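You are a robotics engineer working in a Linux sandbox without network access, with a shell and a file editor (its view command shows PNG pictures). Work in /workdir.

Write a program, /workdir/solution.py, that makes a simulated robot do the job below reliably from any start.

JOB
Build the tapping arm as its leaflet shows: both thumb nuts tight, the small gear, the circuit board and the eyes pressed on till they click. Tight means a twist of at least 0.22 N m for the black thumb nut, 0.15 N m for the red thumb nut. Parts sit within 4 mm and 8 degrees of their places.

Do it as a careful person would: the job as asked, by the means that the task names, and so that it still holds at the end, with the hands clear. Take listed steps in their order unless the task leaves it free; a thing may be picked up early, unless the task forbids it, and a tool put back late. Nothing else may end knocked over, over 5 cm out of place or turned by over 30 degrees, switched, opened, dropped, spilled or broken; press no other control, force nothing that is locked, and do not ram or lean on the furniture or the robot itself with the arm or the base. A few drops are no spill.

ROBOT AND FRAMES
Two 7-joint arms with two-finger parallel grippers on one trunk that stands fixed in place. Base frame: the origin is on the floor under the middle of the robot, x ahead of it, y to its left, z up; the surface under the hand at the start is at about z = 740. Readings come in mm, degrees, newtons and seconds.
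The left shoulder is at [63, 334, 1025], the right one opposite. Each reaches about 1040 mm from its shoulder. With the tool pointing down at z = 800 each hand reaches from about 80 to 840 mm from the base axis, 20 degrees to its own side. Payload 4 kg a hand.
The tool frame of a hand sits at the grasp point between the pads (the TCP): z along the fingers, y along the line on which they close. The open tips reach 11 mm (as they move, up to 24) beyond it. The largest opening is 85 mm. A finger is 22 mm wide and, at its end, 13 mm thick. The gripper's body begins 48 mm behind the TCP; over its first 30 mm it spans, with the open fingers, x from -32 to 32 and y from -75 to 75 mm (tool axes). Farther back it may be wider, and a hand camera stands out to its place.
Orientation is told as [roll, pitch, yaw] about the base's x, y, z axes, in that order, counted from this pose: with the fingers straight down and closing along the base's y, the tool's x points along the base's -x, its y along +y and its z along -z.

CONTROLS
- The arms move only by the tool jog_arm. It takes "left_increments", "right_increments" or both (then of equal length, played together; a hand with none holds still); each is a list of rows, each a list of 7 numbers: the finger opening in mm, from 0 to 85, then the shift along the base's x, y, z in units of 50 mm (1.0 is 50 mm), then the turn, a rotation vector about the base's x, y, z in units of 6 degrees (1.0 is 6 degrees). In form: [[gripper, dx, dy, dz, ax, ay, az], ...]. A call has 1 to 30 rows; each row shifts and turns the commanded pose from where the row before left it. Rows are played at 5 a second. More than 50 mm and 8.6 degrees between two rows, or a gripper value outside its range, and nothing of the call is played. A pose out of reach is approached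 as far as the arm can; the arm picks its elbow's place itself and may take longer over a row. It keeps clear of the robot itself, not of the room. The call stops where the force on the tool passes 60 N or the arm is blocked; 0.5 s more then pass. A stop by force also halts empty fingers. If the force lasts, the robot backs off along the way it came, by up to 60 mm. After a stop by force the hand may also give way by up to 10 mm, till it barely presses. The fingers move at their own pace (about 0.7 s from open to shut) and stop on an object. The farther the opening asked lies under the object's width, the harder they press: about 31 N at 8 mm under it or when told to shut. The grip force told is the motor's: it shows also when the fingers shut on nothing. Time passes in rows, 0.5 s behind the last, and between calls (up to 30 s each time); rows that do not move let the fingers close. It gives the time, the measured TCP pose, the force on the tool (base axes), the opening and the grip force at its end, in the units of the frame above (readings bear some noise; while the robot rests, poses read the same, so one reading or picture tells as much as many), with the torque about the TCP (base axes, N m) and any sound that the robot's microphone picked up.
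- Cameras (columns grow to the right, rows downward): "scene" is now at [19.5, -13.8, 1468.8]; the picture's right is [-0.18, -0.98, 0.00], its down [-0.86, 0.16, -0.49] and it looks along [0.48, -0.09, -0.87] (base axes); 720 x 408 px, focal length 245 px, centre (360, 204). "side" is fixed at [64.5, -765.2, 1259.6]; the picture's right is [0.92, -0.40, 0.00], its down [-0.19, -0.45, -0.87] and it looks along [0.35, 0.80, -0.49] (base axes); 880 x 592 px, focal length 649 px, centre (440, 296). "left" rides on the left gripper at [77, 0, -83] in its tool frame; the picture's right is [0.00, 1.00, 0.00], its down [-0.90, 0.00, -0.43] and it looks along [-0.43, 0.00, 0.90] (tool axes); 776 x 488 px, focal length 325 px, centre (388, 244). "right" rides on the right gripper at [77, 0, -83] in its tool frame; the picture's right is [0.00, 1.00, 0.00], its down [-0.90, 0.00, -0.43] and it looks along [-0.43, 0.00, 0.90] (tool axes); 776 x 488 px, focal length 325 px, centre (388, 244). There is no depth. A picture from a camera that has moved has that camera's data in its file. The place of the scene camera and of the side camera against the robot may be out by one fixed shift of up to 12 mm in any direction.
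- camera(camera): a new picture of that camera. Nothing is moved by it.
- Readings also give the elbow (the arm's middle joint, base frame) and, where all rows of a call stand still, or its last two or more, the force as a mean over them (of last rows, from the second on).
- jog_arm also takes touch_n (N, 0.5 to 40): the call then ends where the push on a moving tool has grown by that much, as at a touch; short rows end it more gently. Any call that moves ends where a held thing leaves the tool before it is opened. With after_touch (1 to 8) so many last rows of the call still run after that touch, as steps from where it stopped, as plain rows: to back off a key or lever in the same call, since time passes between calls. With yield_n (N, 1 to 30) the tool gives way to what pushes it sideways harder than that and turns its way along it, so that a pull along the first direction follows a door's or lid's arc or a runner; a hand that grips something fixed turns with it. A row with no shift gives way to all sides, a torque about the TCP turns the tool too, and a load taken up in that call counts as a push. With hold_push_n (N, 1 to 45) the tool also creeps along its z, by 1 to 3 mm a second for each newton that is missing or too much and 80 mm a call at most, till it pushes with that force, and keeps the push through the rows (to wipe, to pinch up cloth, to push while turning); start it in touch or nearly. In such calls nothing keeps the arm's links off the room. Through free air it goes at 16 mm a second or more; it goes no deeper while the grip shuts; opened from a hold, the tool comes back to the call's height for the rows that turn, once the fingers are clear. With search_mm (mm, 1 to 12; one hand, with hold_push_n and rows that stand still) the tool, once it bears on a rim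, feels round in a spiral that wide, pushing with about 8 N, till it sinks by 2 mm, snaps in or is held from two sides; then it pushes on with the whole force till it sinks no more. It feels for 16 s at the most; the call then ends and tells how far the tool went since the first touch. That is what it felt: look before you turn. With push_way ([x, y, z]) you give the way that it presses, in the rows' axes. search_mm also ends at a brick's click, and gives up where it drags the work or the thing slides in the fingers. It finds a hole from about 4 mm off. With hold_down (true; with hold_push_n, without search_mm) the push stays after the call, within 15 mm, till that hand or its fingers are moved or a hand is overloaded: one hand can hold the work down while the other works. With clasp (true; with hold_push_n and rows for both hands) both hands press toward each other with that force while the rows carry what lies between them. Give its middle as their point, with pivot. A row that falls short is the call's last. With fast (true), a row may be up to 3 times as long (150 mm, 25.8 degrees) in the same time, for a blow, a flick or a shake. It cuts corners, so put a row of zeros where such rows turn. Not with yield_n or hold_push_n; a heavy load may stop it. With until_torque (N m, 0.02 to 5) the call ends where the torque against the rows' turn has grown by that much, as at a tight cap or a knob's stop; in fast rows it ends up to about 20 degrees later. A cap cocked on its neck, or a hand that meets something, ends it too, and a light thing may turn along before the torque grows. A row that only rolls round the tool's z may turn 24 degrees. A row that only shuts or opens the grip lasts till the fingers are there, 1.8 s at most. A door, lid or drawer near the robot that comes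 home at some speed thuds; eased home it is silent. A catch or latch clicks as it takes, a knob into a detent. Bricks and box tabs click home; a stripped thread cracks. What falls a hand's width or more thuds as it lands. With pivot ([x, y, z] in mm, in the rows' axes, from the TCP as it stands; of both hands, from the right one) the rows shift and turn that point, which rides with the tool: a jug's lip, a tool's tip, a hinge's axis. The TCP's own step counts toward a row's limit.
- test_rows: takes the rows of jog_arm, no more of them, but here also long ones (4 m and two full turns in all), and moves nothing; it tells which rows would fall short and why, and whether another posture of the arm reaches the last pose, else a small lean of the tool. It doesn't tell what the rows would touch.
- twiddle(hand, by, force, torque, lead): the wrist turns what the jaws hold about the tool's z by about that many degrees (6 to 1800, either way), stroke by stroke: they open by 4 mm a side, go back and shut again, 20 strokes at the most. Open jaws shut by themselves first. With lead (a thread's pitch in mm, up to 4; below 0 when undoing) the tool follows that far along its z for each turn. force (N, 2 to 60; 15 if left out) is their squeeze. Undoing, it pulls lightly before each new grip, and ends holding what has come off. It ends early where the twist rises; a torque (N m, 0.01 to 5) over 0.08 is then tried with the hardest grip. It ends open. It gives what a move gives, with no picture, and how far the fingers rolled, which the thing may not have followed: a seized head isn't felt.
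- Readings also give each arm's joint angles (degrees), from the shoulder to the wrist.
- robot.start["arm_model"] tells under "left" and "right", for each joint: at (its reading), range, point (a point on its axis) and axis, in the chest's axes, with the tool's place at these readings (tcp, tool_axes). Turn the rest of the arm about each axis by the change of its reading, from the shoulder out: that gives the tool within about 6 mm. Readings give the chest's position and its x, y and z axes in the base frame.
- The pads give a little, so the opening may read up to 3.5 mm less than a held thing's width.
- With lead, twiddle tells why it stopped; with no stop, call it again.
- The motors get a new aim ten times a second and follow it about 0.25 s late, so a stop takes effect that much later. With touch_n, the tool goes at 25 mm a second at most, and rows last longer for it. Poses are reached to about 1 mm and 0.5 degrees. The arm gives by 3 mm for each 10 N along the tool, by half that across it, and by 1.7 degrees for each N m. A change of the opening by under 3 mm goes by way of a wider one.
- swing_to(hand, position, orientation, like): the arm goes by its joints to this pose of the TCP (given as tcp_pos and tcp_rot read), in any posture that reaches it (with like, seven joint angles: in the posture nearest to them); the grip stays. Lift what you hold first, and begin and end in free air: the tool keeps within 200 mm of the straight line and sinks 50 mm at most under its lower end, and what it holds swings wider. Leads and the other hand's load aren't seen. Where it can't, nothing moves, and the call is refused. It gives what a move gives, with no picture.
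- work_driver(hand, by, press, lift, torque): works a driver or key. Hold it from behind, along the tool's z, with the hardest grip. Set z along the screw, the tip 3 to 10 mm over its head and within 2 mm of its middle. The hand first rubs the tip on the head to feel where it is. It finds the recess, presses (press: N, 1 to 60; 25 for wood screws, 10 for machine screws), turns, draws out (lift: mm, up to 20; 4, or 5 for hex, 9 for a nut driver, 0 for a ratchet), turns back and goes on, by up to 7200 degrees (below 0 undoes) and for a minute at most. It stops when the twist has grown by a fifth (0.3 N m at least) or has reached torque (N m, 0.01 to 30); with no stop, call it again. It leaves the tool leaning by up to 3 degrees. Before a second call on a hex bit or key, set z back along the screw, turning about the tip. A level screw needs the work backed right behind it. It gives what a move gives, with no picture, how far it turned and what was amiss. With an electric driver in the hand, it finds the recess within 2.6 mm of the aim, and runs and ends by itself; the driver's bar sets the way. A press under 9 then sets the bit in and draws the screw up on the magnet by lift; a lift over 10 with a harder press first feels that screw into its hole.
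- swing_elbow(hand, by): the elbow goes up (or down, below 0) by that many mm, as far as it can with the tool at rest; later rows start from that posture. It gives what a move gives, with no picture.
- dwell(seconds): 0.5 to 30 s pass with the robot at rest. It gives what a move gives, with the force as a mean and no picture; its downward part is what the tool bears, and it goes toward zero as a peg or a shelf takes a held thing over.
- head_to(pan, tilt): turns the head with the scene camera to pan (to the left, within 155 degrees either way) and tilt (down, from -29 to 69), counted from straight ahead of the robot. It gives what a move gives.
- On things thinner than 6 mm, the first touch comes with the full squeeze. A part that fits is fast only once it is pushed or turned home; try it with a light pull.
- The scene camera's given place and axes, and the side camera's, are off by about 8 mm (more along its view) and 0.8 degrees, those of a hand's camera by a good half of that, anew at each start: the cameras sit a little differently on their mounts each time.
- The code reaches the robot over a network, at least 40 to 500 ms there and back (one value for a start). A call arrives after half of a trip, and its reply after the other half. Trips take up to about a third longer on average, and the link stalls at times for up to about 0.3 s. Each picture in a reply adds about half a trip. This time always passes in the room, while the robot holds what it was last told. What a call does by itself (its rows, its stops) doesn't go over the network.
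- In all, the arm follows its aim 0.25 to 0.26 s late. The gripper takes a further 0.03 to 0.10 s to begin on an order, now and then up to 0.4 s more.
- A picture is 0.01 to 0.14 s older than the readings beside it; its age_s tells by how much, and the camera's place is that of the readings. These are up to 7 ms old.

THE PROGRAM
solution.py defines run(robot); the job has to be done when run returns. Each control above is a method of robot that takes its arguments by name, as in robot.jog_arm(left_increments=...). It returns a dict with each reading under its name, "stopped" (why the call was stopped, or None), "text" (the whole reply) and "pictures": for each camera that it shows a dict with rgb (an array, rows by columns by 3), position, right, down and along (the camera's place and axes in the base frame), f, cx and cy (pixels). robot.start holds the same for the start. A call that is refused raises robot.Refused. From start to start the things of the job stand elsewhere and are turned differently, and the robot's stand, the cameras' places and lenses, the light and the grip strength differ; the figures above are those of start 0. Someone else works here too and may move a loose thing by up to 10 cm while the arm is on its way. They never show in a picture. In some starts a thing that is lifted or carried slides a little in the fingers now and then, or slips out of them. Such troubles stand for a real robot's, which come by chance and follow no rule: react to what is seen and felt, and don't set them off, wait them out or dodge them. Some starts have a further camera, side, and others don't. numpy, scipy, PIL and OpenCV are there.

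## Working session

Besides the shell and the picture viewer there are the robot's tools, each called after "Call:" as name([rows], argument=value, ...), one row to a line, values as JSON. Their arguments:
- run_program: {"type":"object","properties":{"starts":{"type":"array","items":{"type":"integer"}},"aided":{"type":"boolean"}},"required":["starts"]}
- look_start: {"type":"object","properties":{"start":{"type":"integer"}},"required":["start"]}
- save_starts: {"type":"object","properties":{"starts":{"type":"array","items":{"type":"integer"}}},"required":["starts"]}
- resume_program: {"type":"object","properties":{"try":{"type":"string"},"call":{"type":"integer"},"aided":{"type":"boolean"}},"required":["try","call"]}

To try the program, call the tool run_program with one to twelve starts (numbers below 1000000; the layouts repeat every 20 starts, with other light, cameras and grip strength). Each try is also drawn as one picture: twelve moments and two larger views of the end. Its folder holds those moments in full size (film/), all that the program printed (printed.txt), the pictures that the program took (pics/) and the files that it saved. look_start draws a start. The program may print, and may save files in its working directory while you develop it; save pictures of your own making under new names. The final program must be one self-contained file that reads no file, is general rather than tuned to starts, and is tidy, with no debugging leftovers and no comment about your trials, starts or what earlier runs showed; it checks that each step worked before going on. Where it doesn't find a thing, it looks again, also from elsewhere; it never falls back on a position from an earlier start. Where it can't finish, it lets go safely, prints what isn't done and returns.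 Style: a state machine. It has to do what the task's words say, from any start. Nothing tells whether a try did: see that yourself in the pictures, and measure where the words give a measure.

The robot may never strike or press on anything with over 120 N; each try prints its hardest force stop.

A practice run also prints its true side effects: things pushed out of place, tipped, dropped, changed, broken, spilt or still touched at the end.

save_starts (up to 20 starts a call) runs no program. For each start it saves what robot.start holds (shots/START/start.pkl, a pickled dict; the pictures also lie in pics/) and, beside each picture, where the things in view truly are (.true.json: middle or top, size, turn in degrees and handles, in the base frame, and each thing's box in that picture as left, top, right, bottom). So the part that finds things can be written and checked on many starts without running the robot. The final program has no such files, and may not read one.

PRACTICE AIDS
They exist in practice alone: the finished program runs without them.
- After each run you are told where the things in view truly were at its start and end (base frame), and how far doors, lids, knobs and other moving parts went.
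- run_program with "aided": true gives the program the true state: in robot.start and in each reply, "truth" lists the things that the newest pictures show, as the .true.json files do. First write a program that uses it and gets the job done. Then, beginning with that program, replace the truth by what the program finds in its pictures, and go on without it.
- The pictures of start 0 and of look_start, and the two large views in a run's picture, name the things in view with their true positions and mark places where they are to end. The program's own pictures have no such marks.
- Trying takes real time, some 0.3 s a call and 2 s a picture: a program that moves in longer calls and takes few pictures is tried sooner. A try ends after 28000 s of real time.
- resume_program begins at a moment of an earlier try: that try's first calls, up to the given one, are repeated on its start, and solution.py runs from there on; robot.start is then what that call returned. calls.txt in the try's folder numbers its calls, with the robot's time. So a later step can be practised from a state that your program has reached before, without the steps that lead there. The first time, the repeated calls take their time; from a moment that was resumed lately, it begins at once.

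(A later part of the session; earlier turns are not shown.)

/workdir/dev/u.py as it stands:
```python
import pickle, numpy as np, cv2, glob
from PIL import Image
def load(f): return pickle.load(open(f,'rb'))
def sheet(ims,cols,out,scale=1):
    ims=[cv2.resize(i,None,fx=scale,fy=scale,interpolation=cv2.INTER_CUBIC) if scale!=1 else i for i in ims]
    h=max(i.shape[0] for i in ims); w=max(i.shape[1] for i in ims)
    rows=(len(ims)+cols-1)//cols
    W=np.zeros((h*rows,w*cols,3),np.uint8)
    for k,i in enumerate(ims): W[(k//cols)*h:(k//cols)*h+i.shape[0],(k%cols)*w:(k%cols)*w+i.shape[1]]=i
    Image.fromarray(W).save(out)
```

```bash
cd /workdir; cut -c1-210 runs/004_start3/printed.txt | head -110
```

```text
go 3.3 [398.8, -112.6, 929.1] [-0.1, -0.1, 0.0] [0.1, -0.1, 0.1] 85.2 [-2.5, 29.0, -50.6, 103.6, 25.9, 59.7, 121.9] None
zero 4.2 [399.2, -112.5, 929.5] [0.1, -0.1, 0.0] [-0.2, -0.2, 0.4] 85.2 [-2.7, 29.0, -50.7, 103.6, 25.8, 59.7, 122.1] None
zero 5.0 [399.2, -112.5, 929.5] [0.0, -0.1, 0.0] [-0.8, -0.5, 0.0] 85.2 [-2.6, 29.0, -50.7, 103.6, 25.8, 59.7, 122.1] None
dwell 6.8 [399.2, -112.5, 929.5] [0.0, -0.1, 0.0] [0.2, 0.3, 0.1] 85.2 [-2.6, 29.0, -50.7, 103.6, 25.8, 59.7, 122.1] None
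corr 7.6 [400.8, -109.1, 929.6] [0.0, 0.0, 0.0] [0.1, 0.0, 0.1] 85.2 [-2.1, 29.4, -50.5, 103.0, 25.9, 60.0, 121.8] None
corr 8.5 [399.8, -109.5, 930.9] [0.0, -0.1, 0.0] [0.3, 0.2, 0.3] 85.2 [-2.2, 29.1, -50.7, 103.1, 25.8, 60.0, 121.8] None
corr 9.4 [400.2, -109.3, 930.3] [0.0, -0.1, 0.0] [0.4, 0.1, -0.1] 85.2 [-2.2, 29.2, -50.6, 103.1, 25.9, 60.0, 121.8] None
+0.3 10.2 [400.2, -109.3, 930.3] [0.0, -0.1, 0.0] [0.6, 0.5, 0.8] 85.2 [-2.2, 29.2, -50.6, 103.1, 25.9, 60.0, 121.8] None
+0.3 11.1 [401.6, -109.6, 930.4] [0.0, -0.1, 0.0] [0.0, -0.9, 0.6] 85.2 [-2.2, 29.3, -50.6, 103.0, 25.9, 60.0, 121.9] None
+0.3 11.9 [401.4, -109.5, 930.3] [0.0, -0.1, 0.0] [0.5, 0.8, 0.0] 85.2 [-2.2, 29.3, -50.6, 103.0, 25.9, 60.0, 121.9] None
R_base_0 13.0 [330.1, -110.4, 910.3] [0.0, -0.1, -0.1] [-0.1, -0.7, 1.0] 85.2 [-0.4, 24.3, -52.3, 114.9, 24.5, 52.2, 115.1] None
R_base_1 16.0 [398.0, -107.4, 891.7] [0.0, 25.2, 0.0] [0.1, 0.0, 0.3] 85.2 [-1.6, 49.0, -49.6, 85.3, 18.6, 79.8, 130.8] None
R_base_2 19.5 [280.2, -110.0, 890.4] [0.1, -20.1, 0.2] [0.7, 0.2, 0.3] 85.2 [32.7, 12.1, -33.9, 135.2, 46.8, 35.1, 75.8] None
R_base_3 22.9 [344.4, -128.4, 893.3] [0.4, -0.1, 39.9] [1.0, -1.0, -0.5] 85.2 [-10.9, 33.3, -65.6, 116.2, 37.2, 54.8, 145.8] None
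R_base_4 27.2 [345.2, -91.6, 893.8] [-0.3, 0.1, -45.0] [0.6, 0.6, -1.2] 85.2 [9.7, 25.9, -40.5, 112.2, 21.6, 49.9, 73.3] None
R_base_5 30.5 [365.0, -83.3, 892.2] [-0.1, -0.3, -90.1] [0.3, 1.2, 0.3] 85.2 [18.6, 25.5, -27.6, 109.0, 15.3, 49.5, 35.8] None
R_base_6 33.6 [365.4, -143.4, 892.8] [0.4, 25.0, -89.8] [0.7, 0.5, -0.1] 85.2 [-28.1, 25.4, -49.9, 125.6, -9.2, 29.5, 80.3] None
R_base_7 37.0 [367.0, -107.9, 896.1] [0.1, 10.2, -135.3] [-0.1, -0.2, -0.5] 85.2 [33.4, 15.3, -1.1, 121.8, -2.6, 32.9, 12.3] None
R_base_8 40.2 [344.7, -109.7, 893.8] [-0.5, 19.7, 179.7] [-0.4, -0.4, -0.6] 85.2 [87.3, 15.1, 44.9, 131.1, 7.1, 23.7, -51.0] None
R_base_9 45.0 [365.3, -25.7, 889.8] [0.1, -19.8, -89.9] [0.2, 0.4, -0.5] 85.2 [59.0, 36.9, 9.5, 88.4, 7.3, 70.6, 36.1] None
R_white_forearm_0 51.9 [312.2, -291.7, 803.5] [-0.4, -0.2, 0.1] [-0.1, 0.2, 0.1] 85.2 [-3.3, 23.7, -15.4, 139.8, 21.3, 18.3, 148.9] None
R_white_forearm_1 54.7 [335.6, -294.3, 791.1] [0.1, 25.4, -0.1] [0.7, 0.4, -0.6] 85.2 [-10.8, 42.0, -22.5, 113.0, 13.2, 53.7, 160.0] None
R_white_forearm_2 60.1 [300.6, -275.0, 821.9] [0.1, -15.1, -89.9] [-0.5, 0.1, -0.1] 85.2 [44.6, 23.0, 19.6, 136.7, 12.7, 28.7, 52.5] None
R_eye_0 66.4 [428.8, -260.1, 784.5] [-0.2, 0.4, -0.2] [-0.2, -0.8, 0.0] 85.2 [2.4, 34.7, -11.3, 118.7, 13.8, 28.2, 155.9] None
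R_eye_1 69.3 [443.6, -260.1, 774.2] [0.6, 24.9, 0.5] [-0.3, 0.2, -0.5] 85.2 [-4.0, 51.5, -19.1, 90.8, 10.7, 64.6, 162.1] None
R_eye_2 73.9 [407.9, -252.5, 808.3] [-0.2, -15.1, -90.0] [-0.5, 0.2, 0.1] 85.2 [38.9, 33.4, 20.4, 118.0, 5.1, 36.1, 64.6] None
R_teal_upper_arm_0 80.3 [410.1, -356.6, 846.6] [-0.4, 0.3, -0.1] [0.3, 0.4, 0.2] 85.2 [-17.3, 24.9, -17.1, 120.0, 12.5, 37.1, 171.6] None
R_teal_upper_arm_1 83.9 [446.6, -359.2, 840.3] [0.0, 25.0, -0.3] [-0.6, 0.5, -0.5] 85.2 [-18.6, 46.1, -25.9, 88.9, 17.2, 74.8, 167.2] None
R_teal_upper_arm_2 88.7 [413.5, -315.2, 862.4] [0.0, -15.0, -89.9] [0.2, -0.1, -0.1] 85.2 [17.0, 24.1, 2.8, 117.8, 19.5, 43.6, 60.9] None
R_black_thumb_nut_0 95.2 [341.2, -381.9, 845.6] [0.0, 0.1, -0.1] [0.7, 0.4, 0.4] 85.2 [-37.5, 21.3, -33.6, 131.1, 21.9, 32.9, 167.0] None
R_black_thumb_nut_1 98.0 [383.1, -381.7, 837.8] [0.1, 24.8, 0.2] [0.0, -0.7, 0.9] 85.2 [-28.2, 42.4, -33.3, 102.1, 22.1, 68.7, 164.3] None
R_black_thumb_nut_2 102.6 [349.4, -330.0, 857.6] [0.4, -14.8, -89.8] [-0.4, 0.3, 0.0] 85.2 [16.5, 18.3, 1.8, 130.0, 23.2, 37.5, 56.2] None
STOP stopped in row 6 (right hand): the force on the tool passed its limit at 61 N (the readings are from after the stop); the commanded pose is now the measured one
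R_red_thumb_nut_0 110.6 [536.2, -371.4, 812.7] [2.6, 4.8, 4.0] [-3.9, -1.4, 2.7] 85.9 [-25.2, 46.5, -32.0, 91.4, 25.2, 54.9, 168.8] stopped in row 6 (right hand): the force on the tool passed its limit at 61 N 
STOP stopped in row 3 (right hand): the arm was blocked (forearm on something outside); the commanded pose is now the measured one
R_red_thumb_nut_1 113.3 [539.3, -374.5, 814.1] [4.5, 20.6, 7.0] [-10.4, -1.1, 8.0] 84.9 [-20.3, 56.8, -31.0, 71.2, 22.8, 79.8, 174.7] stopped in row 3 (right hand): the arm was blocked (forearm on something out
STOP stopped in row 10 (right hand): the arm was blocked (hand on something outside); the commanded pose is now the measured one
R_red_thumb_nut_2 117.4 [504.2, -377.8, 825.5] [-6.6, -1.3, -53.5] [-6.5, 0.2, 8.2] 86.2 [-14.6, 38.7, -18.1, 99.0, 21.1, 50.4, 111.7] stopped in row 10 (right hand): the arm was blocked (hand on something outs
R_purple_tapper_0 123.0 [357.5, -438.8, 859.7] [0.3, 0.1, -0.4] [-0.1, 0.4, -0.5] 85.1 [-62.1, 30.1, -56.5, 124.2, 36.3, 44.4, 161.3] None
R_purple_tapper_1 126.6 [388.1, -441.9, 851.0] [-0.1, 25.0, 0.2] [0.0, 0.5, 0.1] 85.1 [-42.3, 47.5, -47.5, 97.9, 33.0, 77.7, 162.0] None
R_purple_tapper_2 131.3 [357.0, -410.1, 876.9] [0.1, -14.7, -90.2] [0.6, 0.5, -0.4] 85.1 [-20.4, 17.3, -24.3, 127.9, 33.6, 42.1, 60.5] None
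L_base_0 141.4 [330.4, -81.4, 912.2] [0.0, 0.0, 0.1] [0.6, -0.2, -0.4] 85.1 [34.2, 37.3, -37.1, 87.9, 24.2, 63.0, 103.2] None
L_base_1 145.0 [399.5, -78.7, 894.0] [0.0, 24.7, 0.0] [-0.1, -0.5, 0.1] 85.1 [24.8, 57.5, -41.1, 58.7, 13.7, 87.7, 123.0] None
L_base_2 148.4 [344.5, -61.9, 892.0] [0.2, 0.4, -45.1] [1.2, 0.2, -0.5] 85.1 [25.7, 42.0, -48.3, 90.5, 34.0, 63.5, 142.7] None
L_base_3 151.7 [365.9, -54.1, 892.6] [-0.1, -0.3, -90.3] [0.0, -0.2, 0.0] 85.1 [14.4, 56.0, -74.4, 89.4, 54.8, 77.2, 175.4] None
L_base_4 154.6 [364.0, -103.8, 891.7] [-0.1, 21.6, -89.9] [-0.7, 0.3, -0.2] 85.1 [37.4, 74.5, -86.2, 56.3, 73.3, 117.0, 175.5] None
L_base_5 156.8 [363.3, -102.3, 890.6] [0.0, 21.1, -90.9] [0.6, -0.5, 0.0] 85.1 [36.8, 75.2, -88.1, 57.9, 74.7, 117.3, 175.3] None
L_base_6 160.0 [365.3, 3.9, 890.4] [0.5, -20.0, -90.5] [0.3, 0.5, 0.4] 85.1 [-7.5, 79.4, -108.4, 113.2, 79.4, 83.5, 161.4] None
L_big_white_gear_0 166.8 [270.7, 66.3, 788.0] [0.2, 0.2, -0.2] [0.9, -0.9, -0.1] 85.1 [4.7, 66.9, -81.7, 124.4, 74.4, 70.7, 55.6] None
L_big_white_gear_1 170.4 [287.5, 65.5, 775.6] [-0.2, 25.0, -0.1] [0.6, 0.2, -0.1] 85.1 [-4.5, 81.5, -84.0, 105.4, 58.2, 78.4, 84.5] None
L_big_white_gear_2 175.0 [253.5, 77.9, 808.8] [-0.1, -15.0, -89.7] [-0.2, 1.1, 0.4] 85.1 [-6.4, 78.9, -99.8, 138.2, 85.7, 77.2, 135.8] None
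L_green_circuit_board_0 181.1 [378.6, 109.2, 788.0] [-0.1, 0.1, 0.0] [0.5, 0.6, -0.5] 85.1 [-9.7, 70.5, -82.5, 115.4, 75.0, 75.2, 77.5] None
L_green_circuit_board_1 184.0 [392.6, 104.4, 779.1] [-0.6, 25.1, -0.6] [-1.4, 1.3, 1.7] 85.1 [-10.1, 81.8, -83.0, 90.4, 57.1, 87.9, 103.2] None
L_green_circuit_board_2 188.6 [360.0, 116.2, 810.3] [0.5, -14.8, -90.0] [0.4, 0.9, -0.5] 85.1 [-21.6, 84.1, -101.0, 126.3, 83.3, 81.2, 164.0] None
L_brass_ring_0 194.6 [456.5, 129.0, 787.1] [-0.3, 0.0, -0.1] [-0.3, -0.6, 0.4] 85.1 [-14.4, 73.8, -83.0, 104.6, 75.8, 79.1, 92.2] None
L_brass_ring_1 197.4 [470.4, 130.0, 776.8] [-0.1, 25.1, -0.1] [-0.2, 0.0, -0.6] 85.1 [-10.2, 83.2, -82.4, 75.7, 58.8, 95.2, 115.5] None
L_brass_ring_2 202.5 [446.2, 143.3, 812.5] [0.0, -13.1, -85.3] [0.5, -0.4, -0.3] 85.1 [-22.0, 96.5, -112.6, 112.9, 88.3, 100.3, 175.4] None
L_yellow_battery_0 208.3 [293.9, 140.6, 802.1] [-0.4, 0.2, 0.0] [0.9, 0.2, 1.2] 85.1 [-9.5, 76.6, -96.1, 130.7, 75.9, 85.4, 58.5] None
L_yellow_battery_1 211.1 [317.0, 139.1, 790.6] [0.0, 24.9, -0.2] [-0.4, 0.4, -0.5] 85.1 [-15.1, 88.4, -94.7, 107.7, 62.1, 92.5, 86.0] None
L_yellow_battery_2 215.8 [283.3, 156.8, 820.7] [0.1, -14.9, -89.9] [0.3, -0.6, 0.5] 85.1 [-18.8, 91.8, -116.6, 140.6, 78.4, 95.6, 147.1] None
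L_blue_motor_0 221.4 [265.1, 190.0, 811.1] [0.0, -0.2, -0.1] [0.3, 0.5, 0.3] 85.1 [-15.6, 70.7, -97.1, 139.4, 72.2, 80.0, 56.7] None
L_blue_motor_1 224.3 [285.1, 190.9, 800.1] [-0.3, 25.3, 0.1] [-0.3, -0.2, 0.5] 85.1 [-23.2, 85.0, -93.7, 116.9, 58.6, 88.9, 86.0] None
L_blue_motor_2 228.8 [255.4, 206.2, 828.0] [-2.9, -11.1, -79.6] [0.1, -0.1, -0.1] 85.1 [-28.1, 80.4, -112.5, 145.1, 71.0, 84.2, 140.0] None
L_orange_spacer_0 234.3 [265.2, 236.8, 803.5] [0.1, 0.2, 0.1] [-0.4, 0.4, 0.3] 85.1 [-26.3, 61.2, -88.5, 143.4, 72.6, 66.4, 67.0] None
L_orange_spacer_1 237.2 [288.0, 238.1, 796.9] [-0.2, 25.5, -0.3] [-0.5, 0.2, -0.4] 85.1 [-30.7, 75.1, -83.5, 118.9, 53.9, 80.0, 99.1] None
L_orange_spacer_2 242.5 [260.6, 252.5, 823.9] [-4.3, -10.2, -77.3] [0.5, 0.0, -0.6] 85.1 [-47.9, 52.2, -86.9, 144.8, 65.2, 47.4, 169.9] None
L_small_red_gear_0 249.1 [635.8, 197.3, 788.8] [-0.8, -3.0, 0.0] [-20.1, 6.2, 3.9] 85.1 [-11.8, 63.1, -53.4, 75.6, 53.3, 63.6, 132.9] None
STOP stopped in row 3 (left hand): the arm was blocked (forearm on something outside); the commanded pose is now the measured one
touch 85 258.4 [420.0, 239.3, 785.2] [3.3, -0.3, 0.2] [0.1, -0.5, 1.3] 85.3 [-17.3, 46.0, -50.6, 118.3, 56.7, 46.0, 109.5] stopped in row 2 (left hand): the force on the tool changed by as much as was asked; th
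  dw 259.5 [420.0, 239.2, 785.5] [3.1, -0.3, 0.2] [0.3, -1.9, 1.6] 85.3 [-17.5, 46.0, -50.7, 118.4, 56.6, 45.8, 109.7] None
touch 70 263.1 [421.0, 243.6, 789.3] [3.6, -0.8, 0.9] [-1.5, -0.1, 4.2] 71.3 [-17.7, 45.2, -50.5, 118.6, 56.4, 46.0, 109.3] stopped in row 3 (left hand): the force on the tool changed by as much as was asked; t
  dw 264.2 [421.0, 243.5, 789.5] [3.5, -0.8, 0.9] [-0.3, -1.0, 2.6] 71.3 [-17.8, 45.2, -50.6, 118.6, 56.4, 45.9, 109.3] None
touch 55 268.2 [422.5, 245.7, 795.2] [4.6, -1.2, 0.9] [-0.6, -2.7, 8.8] 56.9 [-17.3, 44.3, -50.6, 118.3, 56.0, 47.0, 109.4] stopped in row 2 (left hand): the force on the tool changed by as much as was asked; t
  dw 269.3 [422.4, 245.6, 795.2] [4.6, -1.2, 0.8] [-0.5, -3.0, 9.6] 56.9 [-17.3, 44.3, -50.6, 118.4, 56.0, 47.0, 109.4] None
STOP stopped in row 1 (left hand): the force on the tool passed its limit at 63 N (the readings are from after the stop); the commanded pose is now the measured one
touch 40 273.8 [423.6, 252.1, 800.5] [4.7, -1.3, 1.0] [-0.3, 1.1, 5.2] 42.9 [-18.6, 43.5, -51.1, 118.3, 55.2, 47.4, 110.8] stopped in row 3 (left hand): the force on the tool changed by as much as was asked; th
  dw 274.9 [423.6, 252.3, 800.6] [4.7, -1.3, 1.1] [-0.7, 1.9, 6.3] 42.9 [-18.6, 43.5, -51.1, 118.3, 55.2, 47.4, 110.8] None
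STOP stopped in row 1 (left hand): the force on the tool passed its limit at 61 N (the readings are from after the stop); the commanded pose is now the measured one
touch 30 283.5 [425.4, 256.4, 802.5] [6.4, -1.3, 1.5] [-1.2, 1.7, 5.3] 33.3 [-17.4, 43.2, -50.2, 117.6, 54.9, 48.9, 110.4] stopped in row 3 (left hand): the force on the tool changed by as much as was asked; th
  dw 284.7 [425.5, 256.6, 802.6] [6.4, -1.3, 1.5] [-1.8, 2.3, 5.9] 33.3 [-17.4, 43.2, -50.2, 117.6, 54.9, 48.9, 110.4] None
STOP stopped in row 1 (left hand): the force on the tool passed its limit at 67 N (the readings are from after the stop); the commanded pose is now the measured one
touch 20 293.1 [426.9, 257.2, 805.9] [6.0, -1.7, 1.4] [-1.5, 2.6, 6.2] 23.2 [-18.1, 42.6, -50.5, 117.7, 54.6, 48.5, 111.0] stopped in row 2 (left hand): the force on the tool changed by as much as was asked; th
  dw 294.3 [426.6, 257.0, 805.9] [6.0, -1.2, 1.1] [-0.7, 3.4, 6.7] 23.5 [-18.2, 42.9, -50.8, 117.3, 54.1, 49.0, 111.9] None
touch 10 299.1 [425.6, 228.6, 781.5] [3.3, -1.0, -1.1] [-0.3, -0.5, -0.5] 33.7 [-14.8, 46.2, -49.1, 117.6, 57.1, 45.0, 109.5] stopped in row 7 (left hand): the force on the tool changed by as much as was asked;
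  dw 300.3 [424.8, 229.1, 782.5] [3.0, -1.0, -1.0] [-0.5, 0.2, 0.1] 33.7 [-15.3, 46.0, -49.3, 117.9, 57.0, 44.7, 109.6] None
touch 0 303.9 [420.7, 237.5, 775.4] [0.2, 0.0, -0.3] [-0.1, -3.6, -1.4] 33.7 [-19.1, 47.1, -49.9, 119.0, 56.9, 42.2, 111.7] stopped in row 3 (left hand): the force on the tool changed by as much as was asked; t
  dw 305.1 [420.8, 237.3, 775.8] [-0.1, -0.1, -0.2] [0.7, -5.8, -1.4] 33.7 [-19.5, 47.0, -50.0, 119.1, 56.8, 41.9, 111.9] None
clock: 305.1
left_tcp_pos: [420.8, 237.3, 775.8]
left_tcp_rot: [-0.1, -0.1, -0.2]
left_ft_force: [0.7, -5.8, -1.4]
left_mean force: [0.37, -4.43, -1.26]
left_torque: [0.0, 0.07, -0.03]
left_width: 33.7
left_finger_force: 13.0
left_joint angles: [-19.5, 47.0, -50.0, 119.1, 56.8, 41.9, 111.9]
left_elbow: [345.0, 438.8, 1312.1]
right_tcp_pos: [402.3, -331.6, 998.4]
right_tcp_rot: [0.3, 0.1, -0.4]
right_ft_force: [-0.4, 0.3, 0.0]
right_mean force: [0.22, -0.11, -0.02]
right_torque: [-0.01, -0.01, 0.0]
right_width: 85.1
right_finger_force: 0.0
right_joint angles: [-55.3, 21.3, -72.0, 105.7, 21.4, 68.8, 156.1]
right_elbow: [137.0, -454.0, 1419.2]
chest position: [0.0, -0.2, 1024.7]
chest axes: [[1.0, 0.0, 0.0], [0.0, 1.0, 0.0001], [0.0, -0.0001, 1.0]]
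head pan, tilt: [-8.8, 61.8]
hardest press of base, trunk or arm so far: 71 N
```

View /workdir/runs/004_start3/film.png

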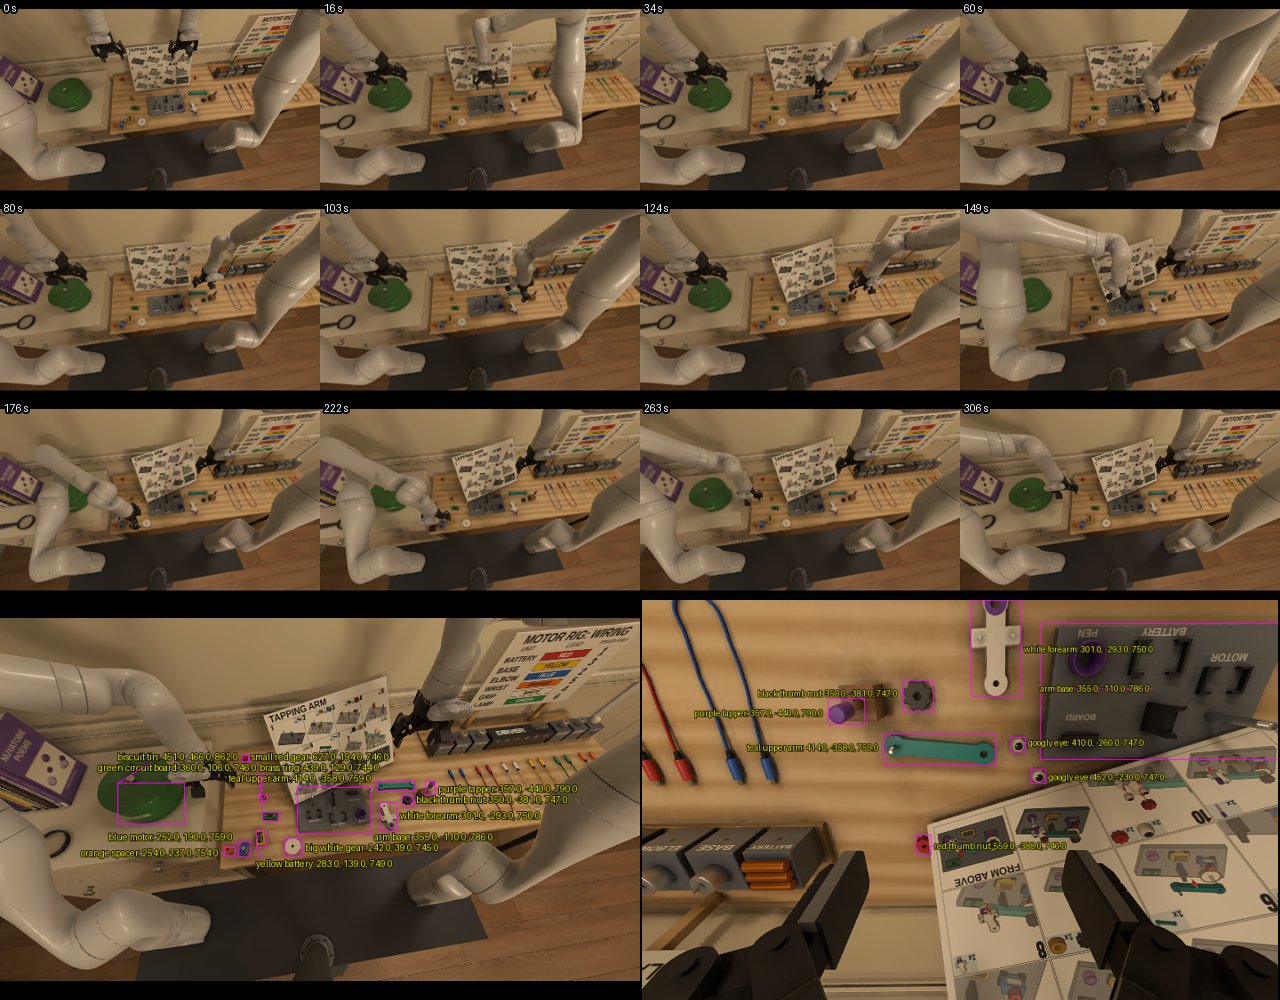

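```bash
cd /workdir
python3 -c "
import sys; sys.path.insert(0,'dev')
from u import *
ims=[]
for s,box in [(14,(60,0,460,330)),(7,(60,0,460,330)),(12,(220,0,620,330))]:
    im=load(f'shots/{s}/start.pkl')['pictures']['side']['rgb'][box[1]:box[3],box[0]:box[2]]
    ims.append((255*(im/255.)**0.55).astype(np.uint8))
sheet(ims,3,'dev/t.png',1.4)
ims=[np.ascontiguousarray(load(f'shots/{s}/start.pkl')['pictures'][c]['rgb'][::-1,::-1]) for s in (3,8) for c in ('left','right')]
sheet(ims,2,'dev/t2.png',1)
"
```

```text
(no output)
```

View /workdir/dev/t.png

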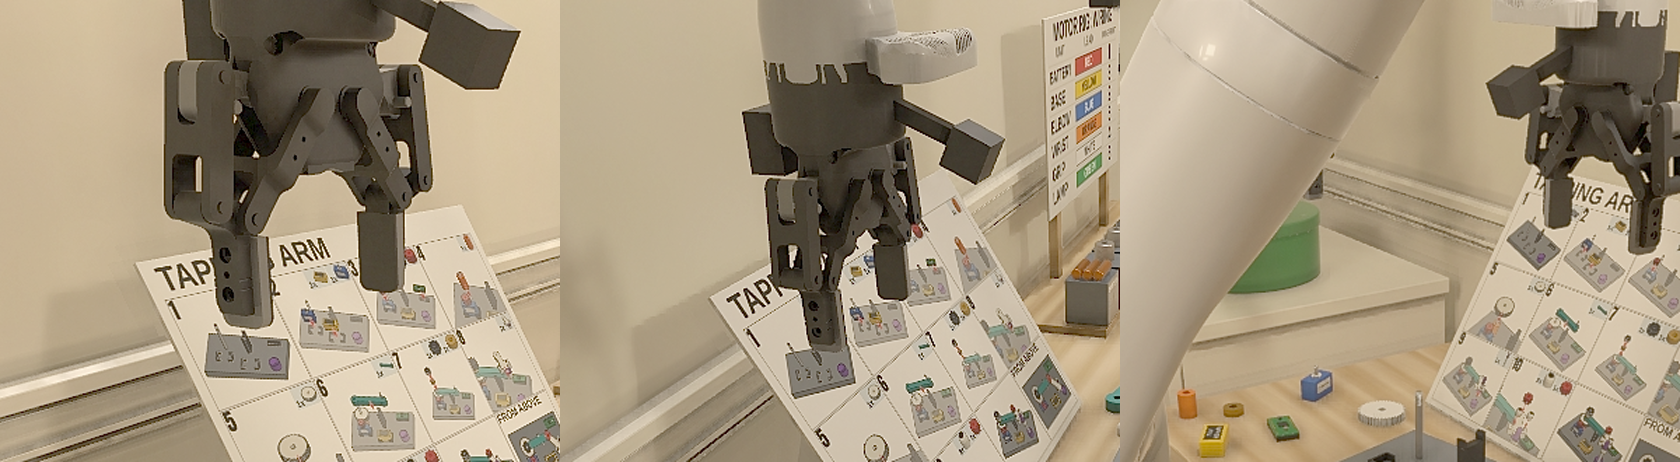

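View /workdir/dev/t2.png

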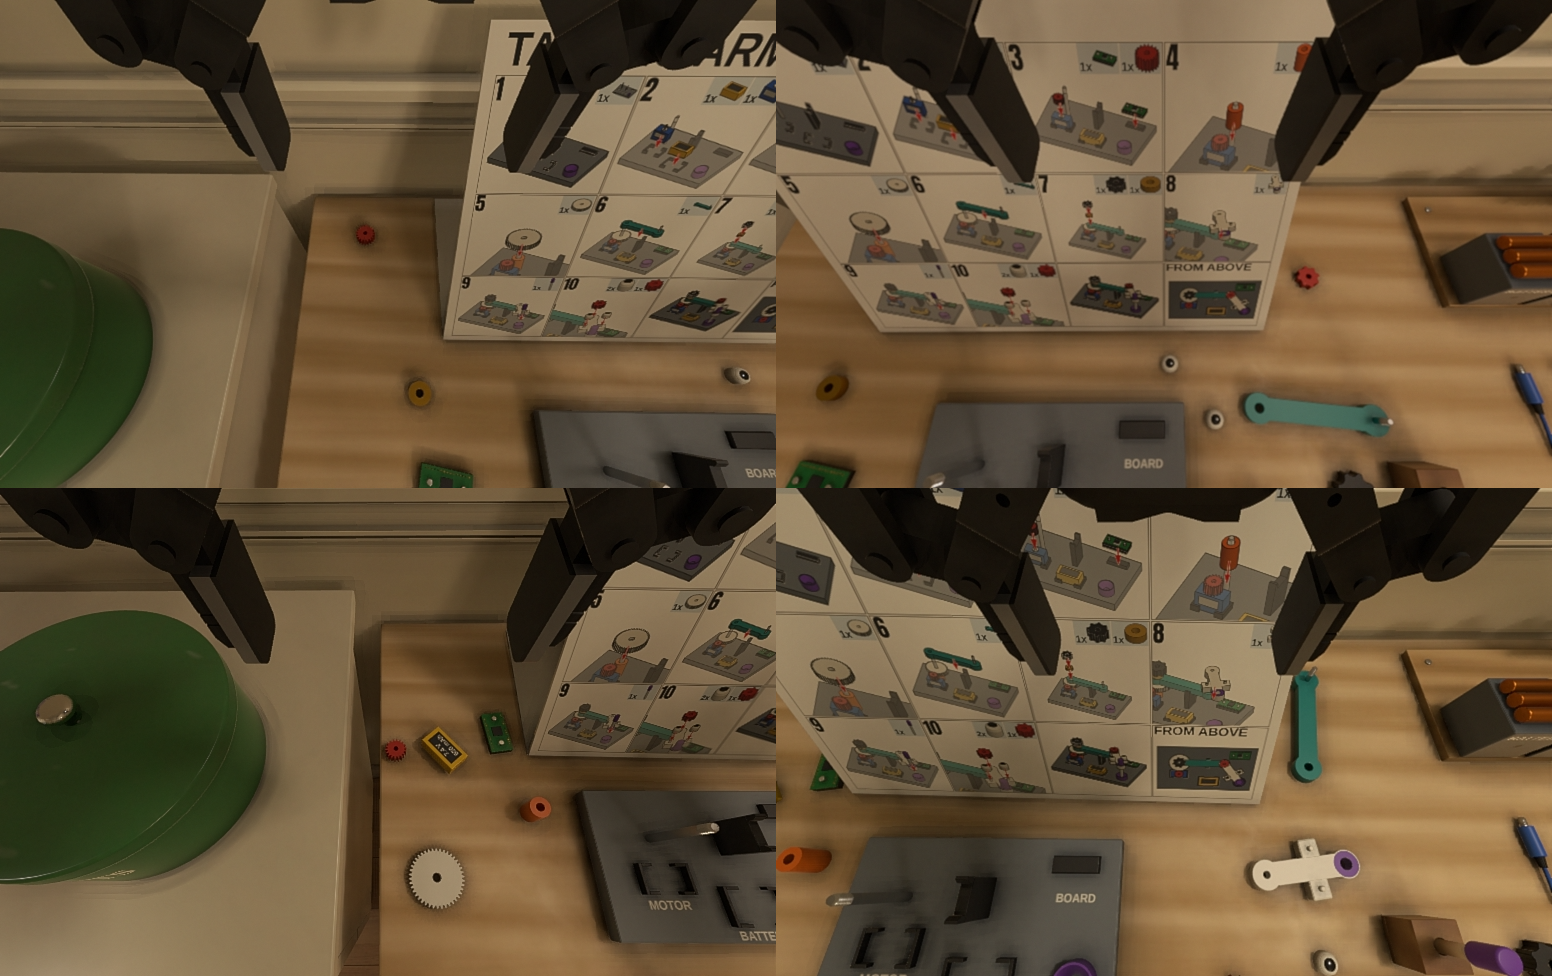

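```bash
cd /workdir; cat > dev/calib0.py <<'E'
import sys; sys.path.insert(0,'dev')
from u import *
from scipy.spatial.transform import Rotation as Rot
from scipy.optimize import least_squares
import time
def camRT(p):
    R=np.stack([p['right'],p['down'],p['along']],1).astype(float)
    U,_,V=np.linalg.svd(R); return U@V, np.array(p['position'],float)
def feats(p):
    g=cv2.cvtColor(p['rgb'],cv2.COLOR_RGB2GRAY)
    m=np.full(g.shape,255,np.uint8); m[275:,:]=0; m[275:400,300:476]=255
    g=cv2.normalize(g,None,0,255,cv2.NORM_MINMAX)
    k,d=cv2.SIFT_create(contrastThreshold=0.02,enable_precise_upscale=True).detectAndCompute(g,m)
    return np.array([q.pt for q in k]),d
def rays(p,uv,x,c0=0.5):
    R,t=camRT(p); t=t+R@x[:3]; R=R@Rot.from_rotvec(x[3:6]).as_matrix()
    f=p['f']*(1+(x[6] if len(x)>6 else 0))
    q=np.c_[(uv[:,0]+c0-p['cx'])/f,(uv[:,1]+c0-p['cy'])/f]
    if len(x)>7: q=q*(1+x[7]*(q**2).sum(1,keepdims=True))
    d=np.c_[q,np.ones(len(uv))]@R.T
    return t,d/np.linalg.norm(d,axis=1,keepdims=True)
def epi(P,M,x):
    out=[]
    for i,j,a,b in M:
        t1,d1=rays(P[i],a,x); t2,d2=rays(P[j],b,x)
        bl=t2-t1; n1=np.cross(bl,d1); n2=np.cross(bl,d2)
        e=(n1*d2).sum(1); out.append(325*e/np.sqrt((n1**2).sum(1)+(n2**2).sum(1)))
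    return np.concatenate(out)
def calib(P,n=6):
    F=[feats(p) for p in P]; M=[]
    for i in range(len(P)):
        for j in range(i):
            m=cv2.BFMatcher().knnMatch(F[i][1],F[j][1],k=2)
            m=[a for a,b in m if a.distance<0.7*b.distance]
            if m: M.append((i,j,F[i][0][[a.queryIdx for a in m]],F[j][0][[a.trainIdx for a in m]]))
    x=np.zeros(n)
    for sc in (5,1,0.4):
        r=least_squares(lambda x:epi(P,M,x),x,loss='cauchy',f_scale=sc,x_scale=[1,1,1,.003,.003,.003,.003,.003][:n]); x=r.x
    e=epi(P,M,x); J=r.jac
    return x,len(e),(abs(e)<1).sum(),np.median(abs(e)),np.sqrt(np.diag(np.linalg.inv(J.T@J)))*0.35
if __name__=='__main__':
    np.set_printoptions(precision=4,suppress=True,linewidth=150)
    P=[load(f'runs/004_start3/R_base_{k}.pkl')['pic'] for k in range(10)]
    for n in (6,7,8): print(calib(P,n))
    print(calib(P[::2])); print(calib(P[1::2]))
    P=[load(f'runs/004_start3/L_base_{k}.pkl')['pic'] for k in range(7)]
    for n in (6,8): print(calib(P,n))
E
time python3 dev/calib0.py
```

```text
(array([-1.6289,  0.6708,  2.6264,  0.001 , -0.0051,  0.0027]), 4400, np.int64(3398), np.float64(0.2500631239574433), array([0.0006, 0.0028, 0.5118, 0.0001, 0.    , 0.0005]))
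(array([-2.3426, -0.4369,  2.9209, -0.0032, -0.0023,  0.0005,  0.0037]), 4400, np.int64(3403), np.float64(0.2038853562728825), array([0.0507, 0.0673, 0.4874, 0.0003, 0.0002, 0.0006, 0.0012]))Traceback (most recent call last):
  File "/workdir/dev/calib0.py", line 44, in <module>
    for n in (6,7,8): print(calib(P,n))
                            ~~~~~^^^^^
  File "/workdir/dev/calib0.py", line 40, in calib
    return x,len(e),(abs(e)<1).sum(),np.median(abs(e)),np.sqrt(np.diag(np.linalg.inv(J.T@J)))*0.35
                                                                       ~~~~~~~~~~~~~^^^^^^^
    ainv = _umath_linalg.inv(a, signature=signature)
    raise LinAlgError("Singular matrix")
numpy.linalg.LinAlgError: Singular matrix

real	7m34.429s
user	9m55.819s
sys	0m1.636s
```

```bash
cd /workdir; cat >> dev/u.py <<'E'
import os
from scipy.spatial.transform import Rotation as Rot
np.set_printoptions(precision=3,suppress=True,linewidth=160)
def camRT(p):
    R=np.stack([p['right'],p['down'],p['along']],1).astype(float)
    U,_,V=np.linalg.svd(R); return U@V, np.array(p['position'],float)
def proj0(p,X):
    R,t=camRT(p); q=(np.asarray(X,float)-t)@R
    return q[...,:2]/q[...,2:]*p['f']+[p['cx']-.5,p['cy']-.5]
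def gam(im,g=0.7): return (255*(im/255.)**g).astype(np.uint8)
def crop(im,c,r,size):
    s=size/(2*r); M=np.array([[s,0,size/2-s*c[0]],[0,s,size/2-s*c[1]]])
    return cv2.warpAffine(im,M,(size,size),flags=cv2.INTER_CUBIC)
E
sed -i '1i import os; os.environ["OMP_NUM_THREADS"]="1"; os.environ["OPENBLAS_NUM_THREADS"]="1"' dev/u.py
python3 -c "
import sys; sys.path.insert(0,'dev')
from u import *
L={'L_blue_motor':([252,190,759],95),'L_yellow_battery':([283,139,749],90),'L_green_circuit_board':([360,106,746],90),'R_white_forearm':([301,-293,750],140),'R_teal_upper_arm':([414,-358,755],150),'R_purple_tapper':([357,-440,790],130)}
ims=[]
for n,(c,r) in L.items():
  for j in range(3):
    p=load(f'runs/004_start3/{n}_{j}.pkl')['pic']; ims.append(gam(crop(p['rgb'],proj0(p,c),r,300))[::-1,::-1])
sheet(ims,6,'dev/t.png')
L={'L_big_white_gear':([242,39,745],95),'L_brass_ring':([439,129,744],50),'L_orange_spacer':([254,237,754],55),'R_eye':([410,-260,747],40),'R_black_thumb_nut':([350,-381,747],45)}
ims=[]
for n,(c,r) in L.items():
  for j in range(3):
    p=load(f'runs/004_start3/{n}_{j}.pkl')['pic']; ims.append(gam(crop(p['rgb'],proj0(p,c),r,300))[::-1,::-1])
for n,c,r in [('L_small_red_gear_0',[627,194,746],45),('R_red_thumb_nut_0',[559,-388,746],50),('R_red_thumb_nut_2',[559,-388,746],50)]:
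    p=load(f'runs/004_start3/{n}.pkl')['pic']; ims.append(gam(crop(p['rgb'],proj0(p,c),r,300))[::-1,::-1])
sheet(ims,6,'dev/t2.png')
"
```

```text
(no output)
```

View /workdir/dev/t.png

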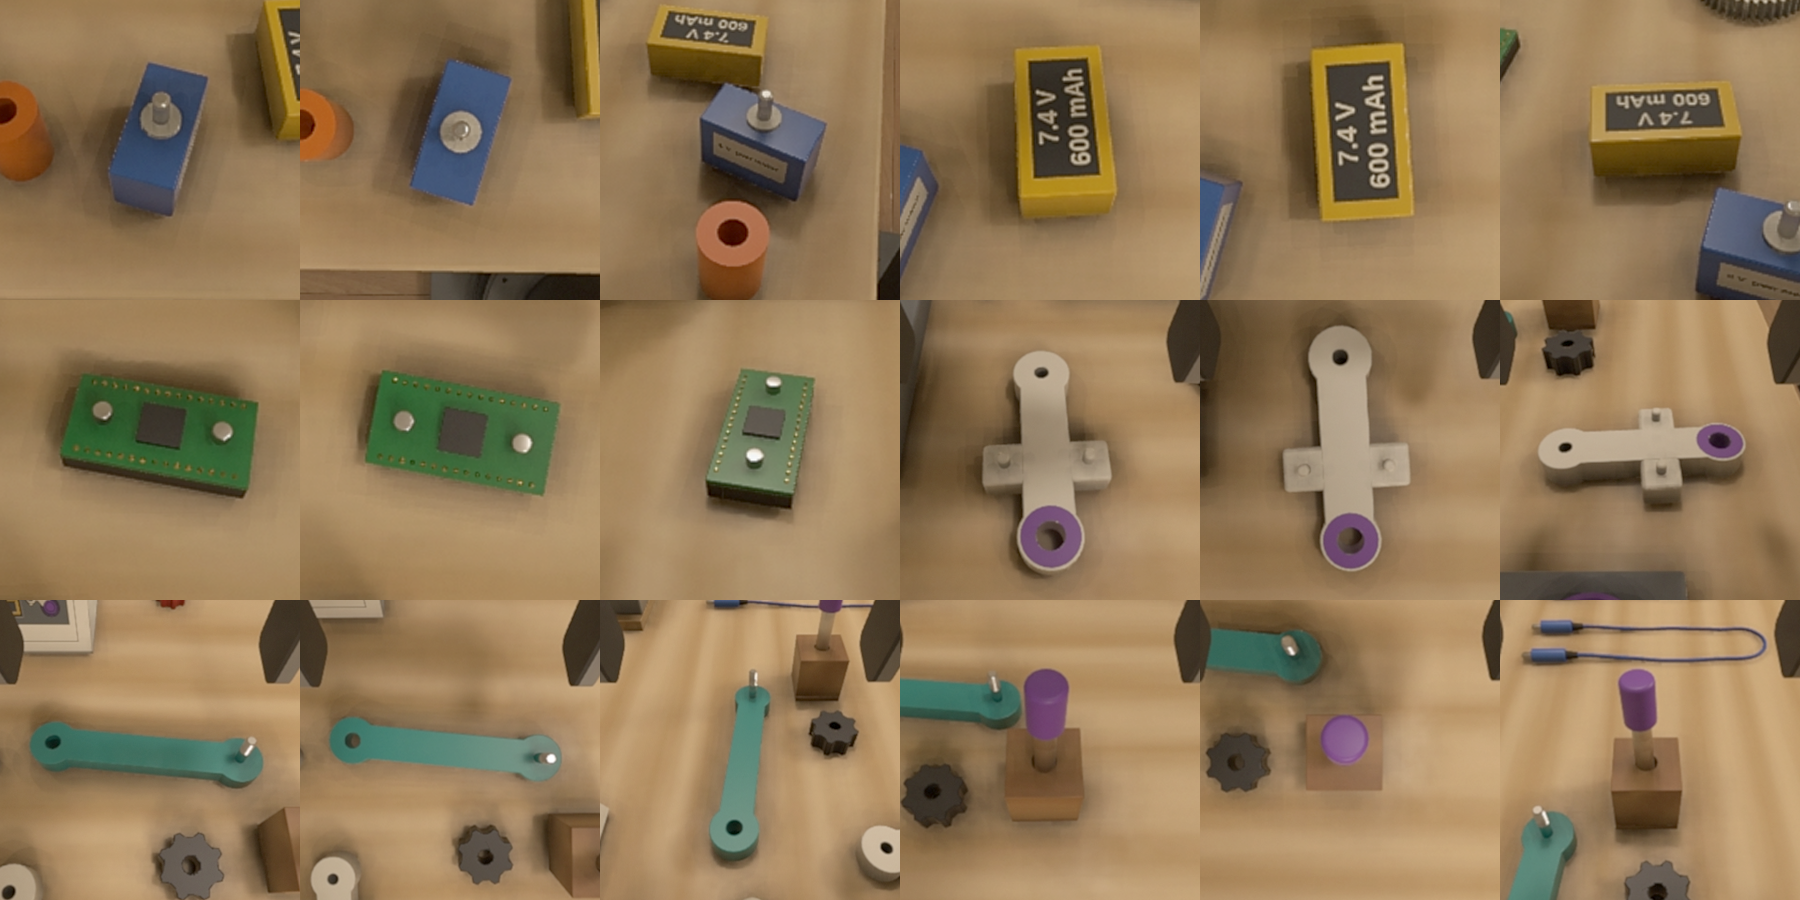

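View /workdir/dev/t2.png

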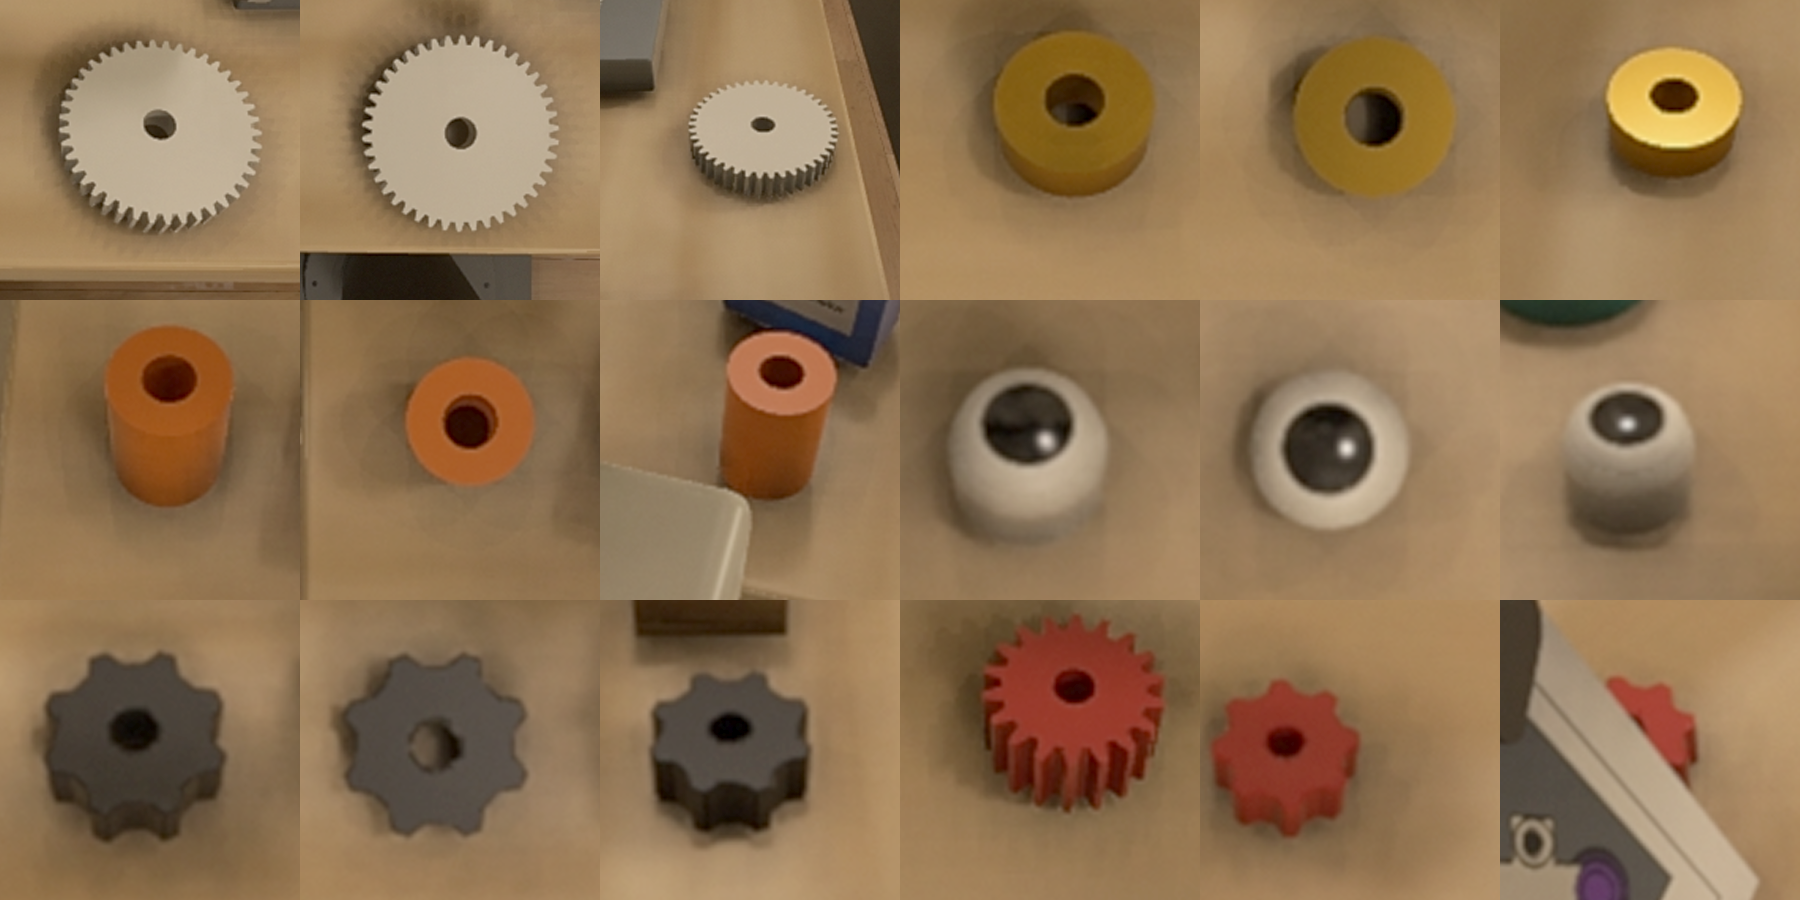

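```bash
cd /workdir; cat > dev/calib0.py <<'E'
import sys; sys.path.insert(0,'dev')
from u import *
import time
def feats(p):
    g=cv2.cvtColor(p['rgb'],cv2.COLOR_RGB2GRAY)
    m=np.full(g.shape,255,np.uint8); m[275:,:]=0; m[275:400,300:476]=255
    g=cv2.normalize(g,None,0,255,cv2.NORM_MINMAX)
    k,d=cv2.SIFT_create(contrastThreshold=0.02,enable_precise_upscale=True).detectAndCompute(g,m)
    return np.array([q.pt for q in k]),d
def calib(P,n=6):
    F=[feats(p) for p in P]; I=[];A=[];B=[]
    RT=[camRT(p) for p in P]; Rs=np.array([r for r,t in RT]); ts=np.array([t for r,t in RT])
    for i in range(len(P)):
        for j in range(i):
            if np.linalg.norm(ts[i]-ts[j])<30: continue
            m=cv2.BFMatcher().knnMatch(F[i][1],F[j][1],k=2)
            for a,b in m:
                if a.distance<0.7*b.distance: I.append((i,j)); A.append(F[i][0][a.queryIdx]); B.append(F[j][0][a.trainIdx])
    I=np.array(I);A=np.array(A);B=np.array(B)
    def ray(i,uv,x):
        f=324.9*(1+(x[6] if n>6 else 0)); q=(uv+.5-[388,244])/f
        if n>7: q=q*(1+x[7]*(q**2).sum(1,keepdims=True))
        d=np.c_[q,np.ones(len(q))]@Rot.from_rotvec(x[3:6]).as_matrix().T
        d=np.einsum('nij,nj->ni',Rs[i],d)
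        return ts[i]+Rs[i]@x[:3], d/np.linalg.norm(d,axis=1,keepdims=True)
    def epi(x):
        t1,d1=ray(I[:,0],A,x); t2,d2=ray(I[:,1],B,x)
        bl=t2-t1; n1=np.cross(bl,d1); n2=np.cross(bl,d2)
        return 325*(n1*d2).sum(1)/np.sqrt((n1**2).sum(1)+(n2**2).sum(1))
    x=np.zeros(n); h=np.array([.01]*3+[3e-5]*5)
    for sc in [8,4,2,2,1,1,1]+[.5]*15:
        e=epi(x); J=np.stack([(epi(x+np.eye(n)[k]*h[k])-e)/h[k] for k in range(n)],1); w=1/(1+(e/sc)**2)**2
        H=J.T@(J*w[:,None]); x=x-np.linalg.solve(H,J.T@(w*e))
    return x,len(e),int((abs(e)<1).sum()),round(np.median(abs(e)),3),np.sqrt(np.diag(np.linalg.inv(H)))*0.3
if __name__=='__main__':
    np.set_printoptions(precision=4,suppress=True,linewidth=190)
    P=[load(f'runs/004_start3/R_base_{k}.pkl')['pic'] for k in range(10)]
    for n in (6,7,8): print(*calib(P,n))
    print(*calib(P[::2])); print(*calib(P[1::2]))
    P=[load(f'runs/004_start3/L_base_{k}.pkl')['pic'] for k in range(7)]
    for n in (6,8): print(*calib(P,n))
E
time timeout 300 python3 dev/calib0.py
```

```text
[-2.2456 -0.3334  2.9639 -0.0028 -0.0028  0.0018] 4014 3066 0.213 [0.0526 0.0589 0.381  0.0002 0.0002 0.0005]
[-2.3124 -0.5658  2.5631 -0.0037 -0.0025  0.0009  0.0044] 4014 3068 0.209 [0.0549 0.0773 0.3909 0.0003 0.0002 0.0005 0.001 ]
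[-2.3442 -0.5009  0.697  -0.0035 -0.0024  0.0011  0.0056 -0.0058] 4014 3067 0.21 [0.0573 0.0806 0.6864 0.0003 0.0002 0.0005 0.0011 0.0018]
[-2.1497 -0.625   0.222  -0.0039 -0.003   0.0024] 821 637 0.145 [0.161  0.192  1.3037 0.0007 0.0006 0.0015]
[-2.1878  0.182   4.4454 -0.0007 -0.0031  0.0004] 924 708 0.156 [0.097  0.151  0.6877 0.0006 0.0004 0.0016]
[  3.2126  -6.4132 -13.7968  -0.0012   0.0027   0.0044] 958 639 0.391 [0.2448 0.2938 1.4135 0.0011 0.0009 0.0018]
[  2.8084  -6.4328 -13.1953  -0.0015   0.004    0.0003   0.0183   0.02  ] 958 644 0.406 [0.2586 0.3016 1.5622 0.0012 0.001  0.002  0.0036 0.0044]
real	0m16.610s
user	0m20.345s
sys	0m1.777s
```

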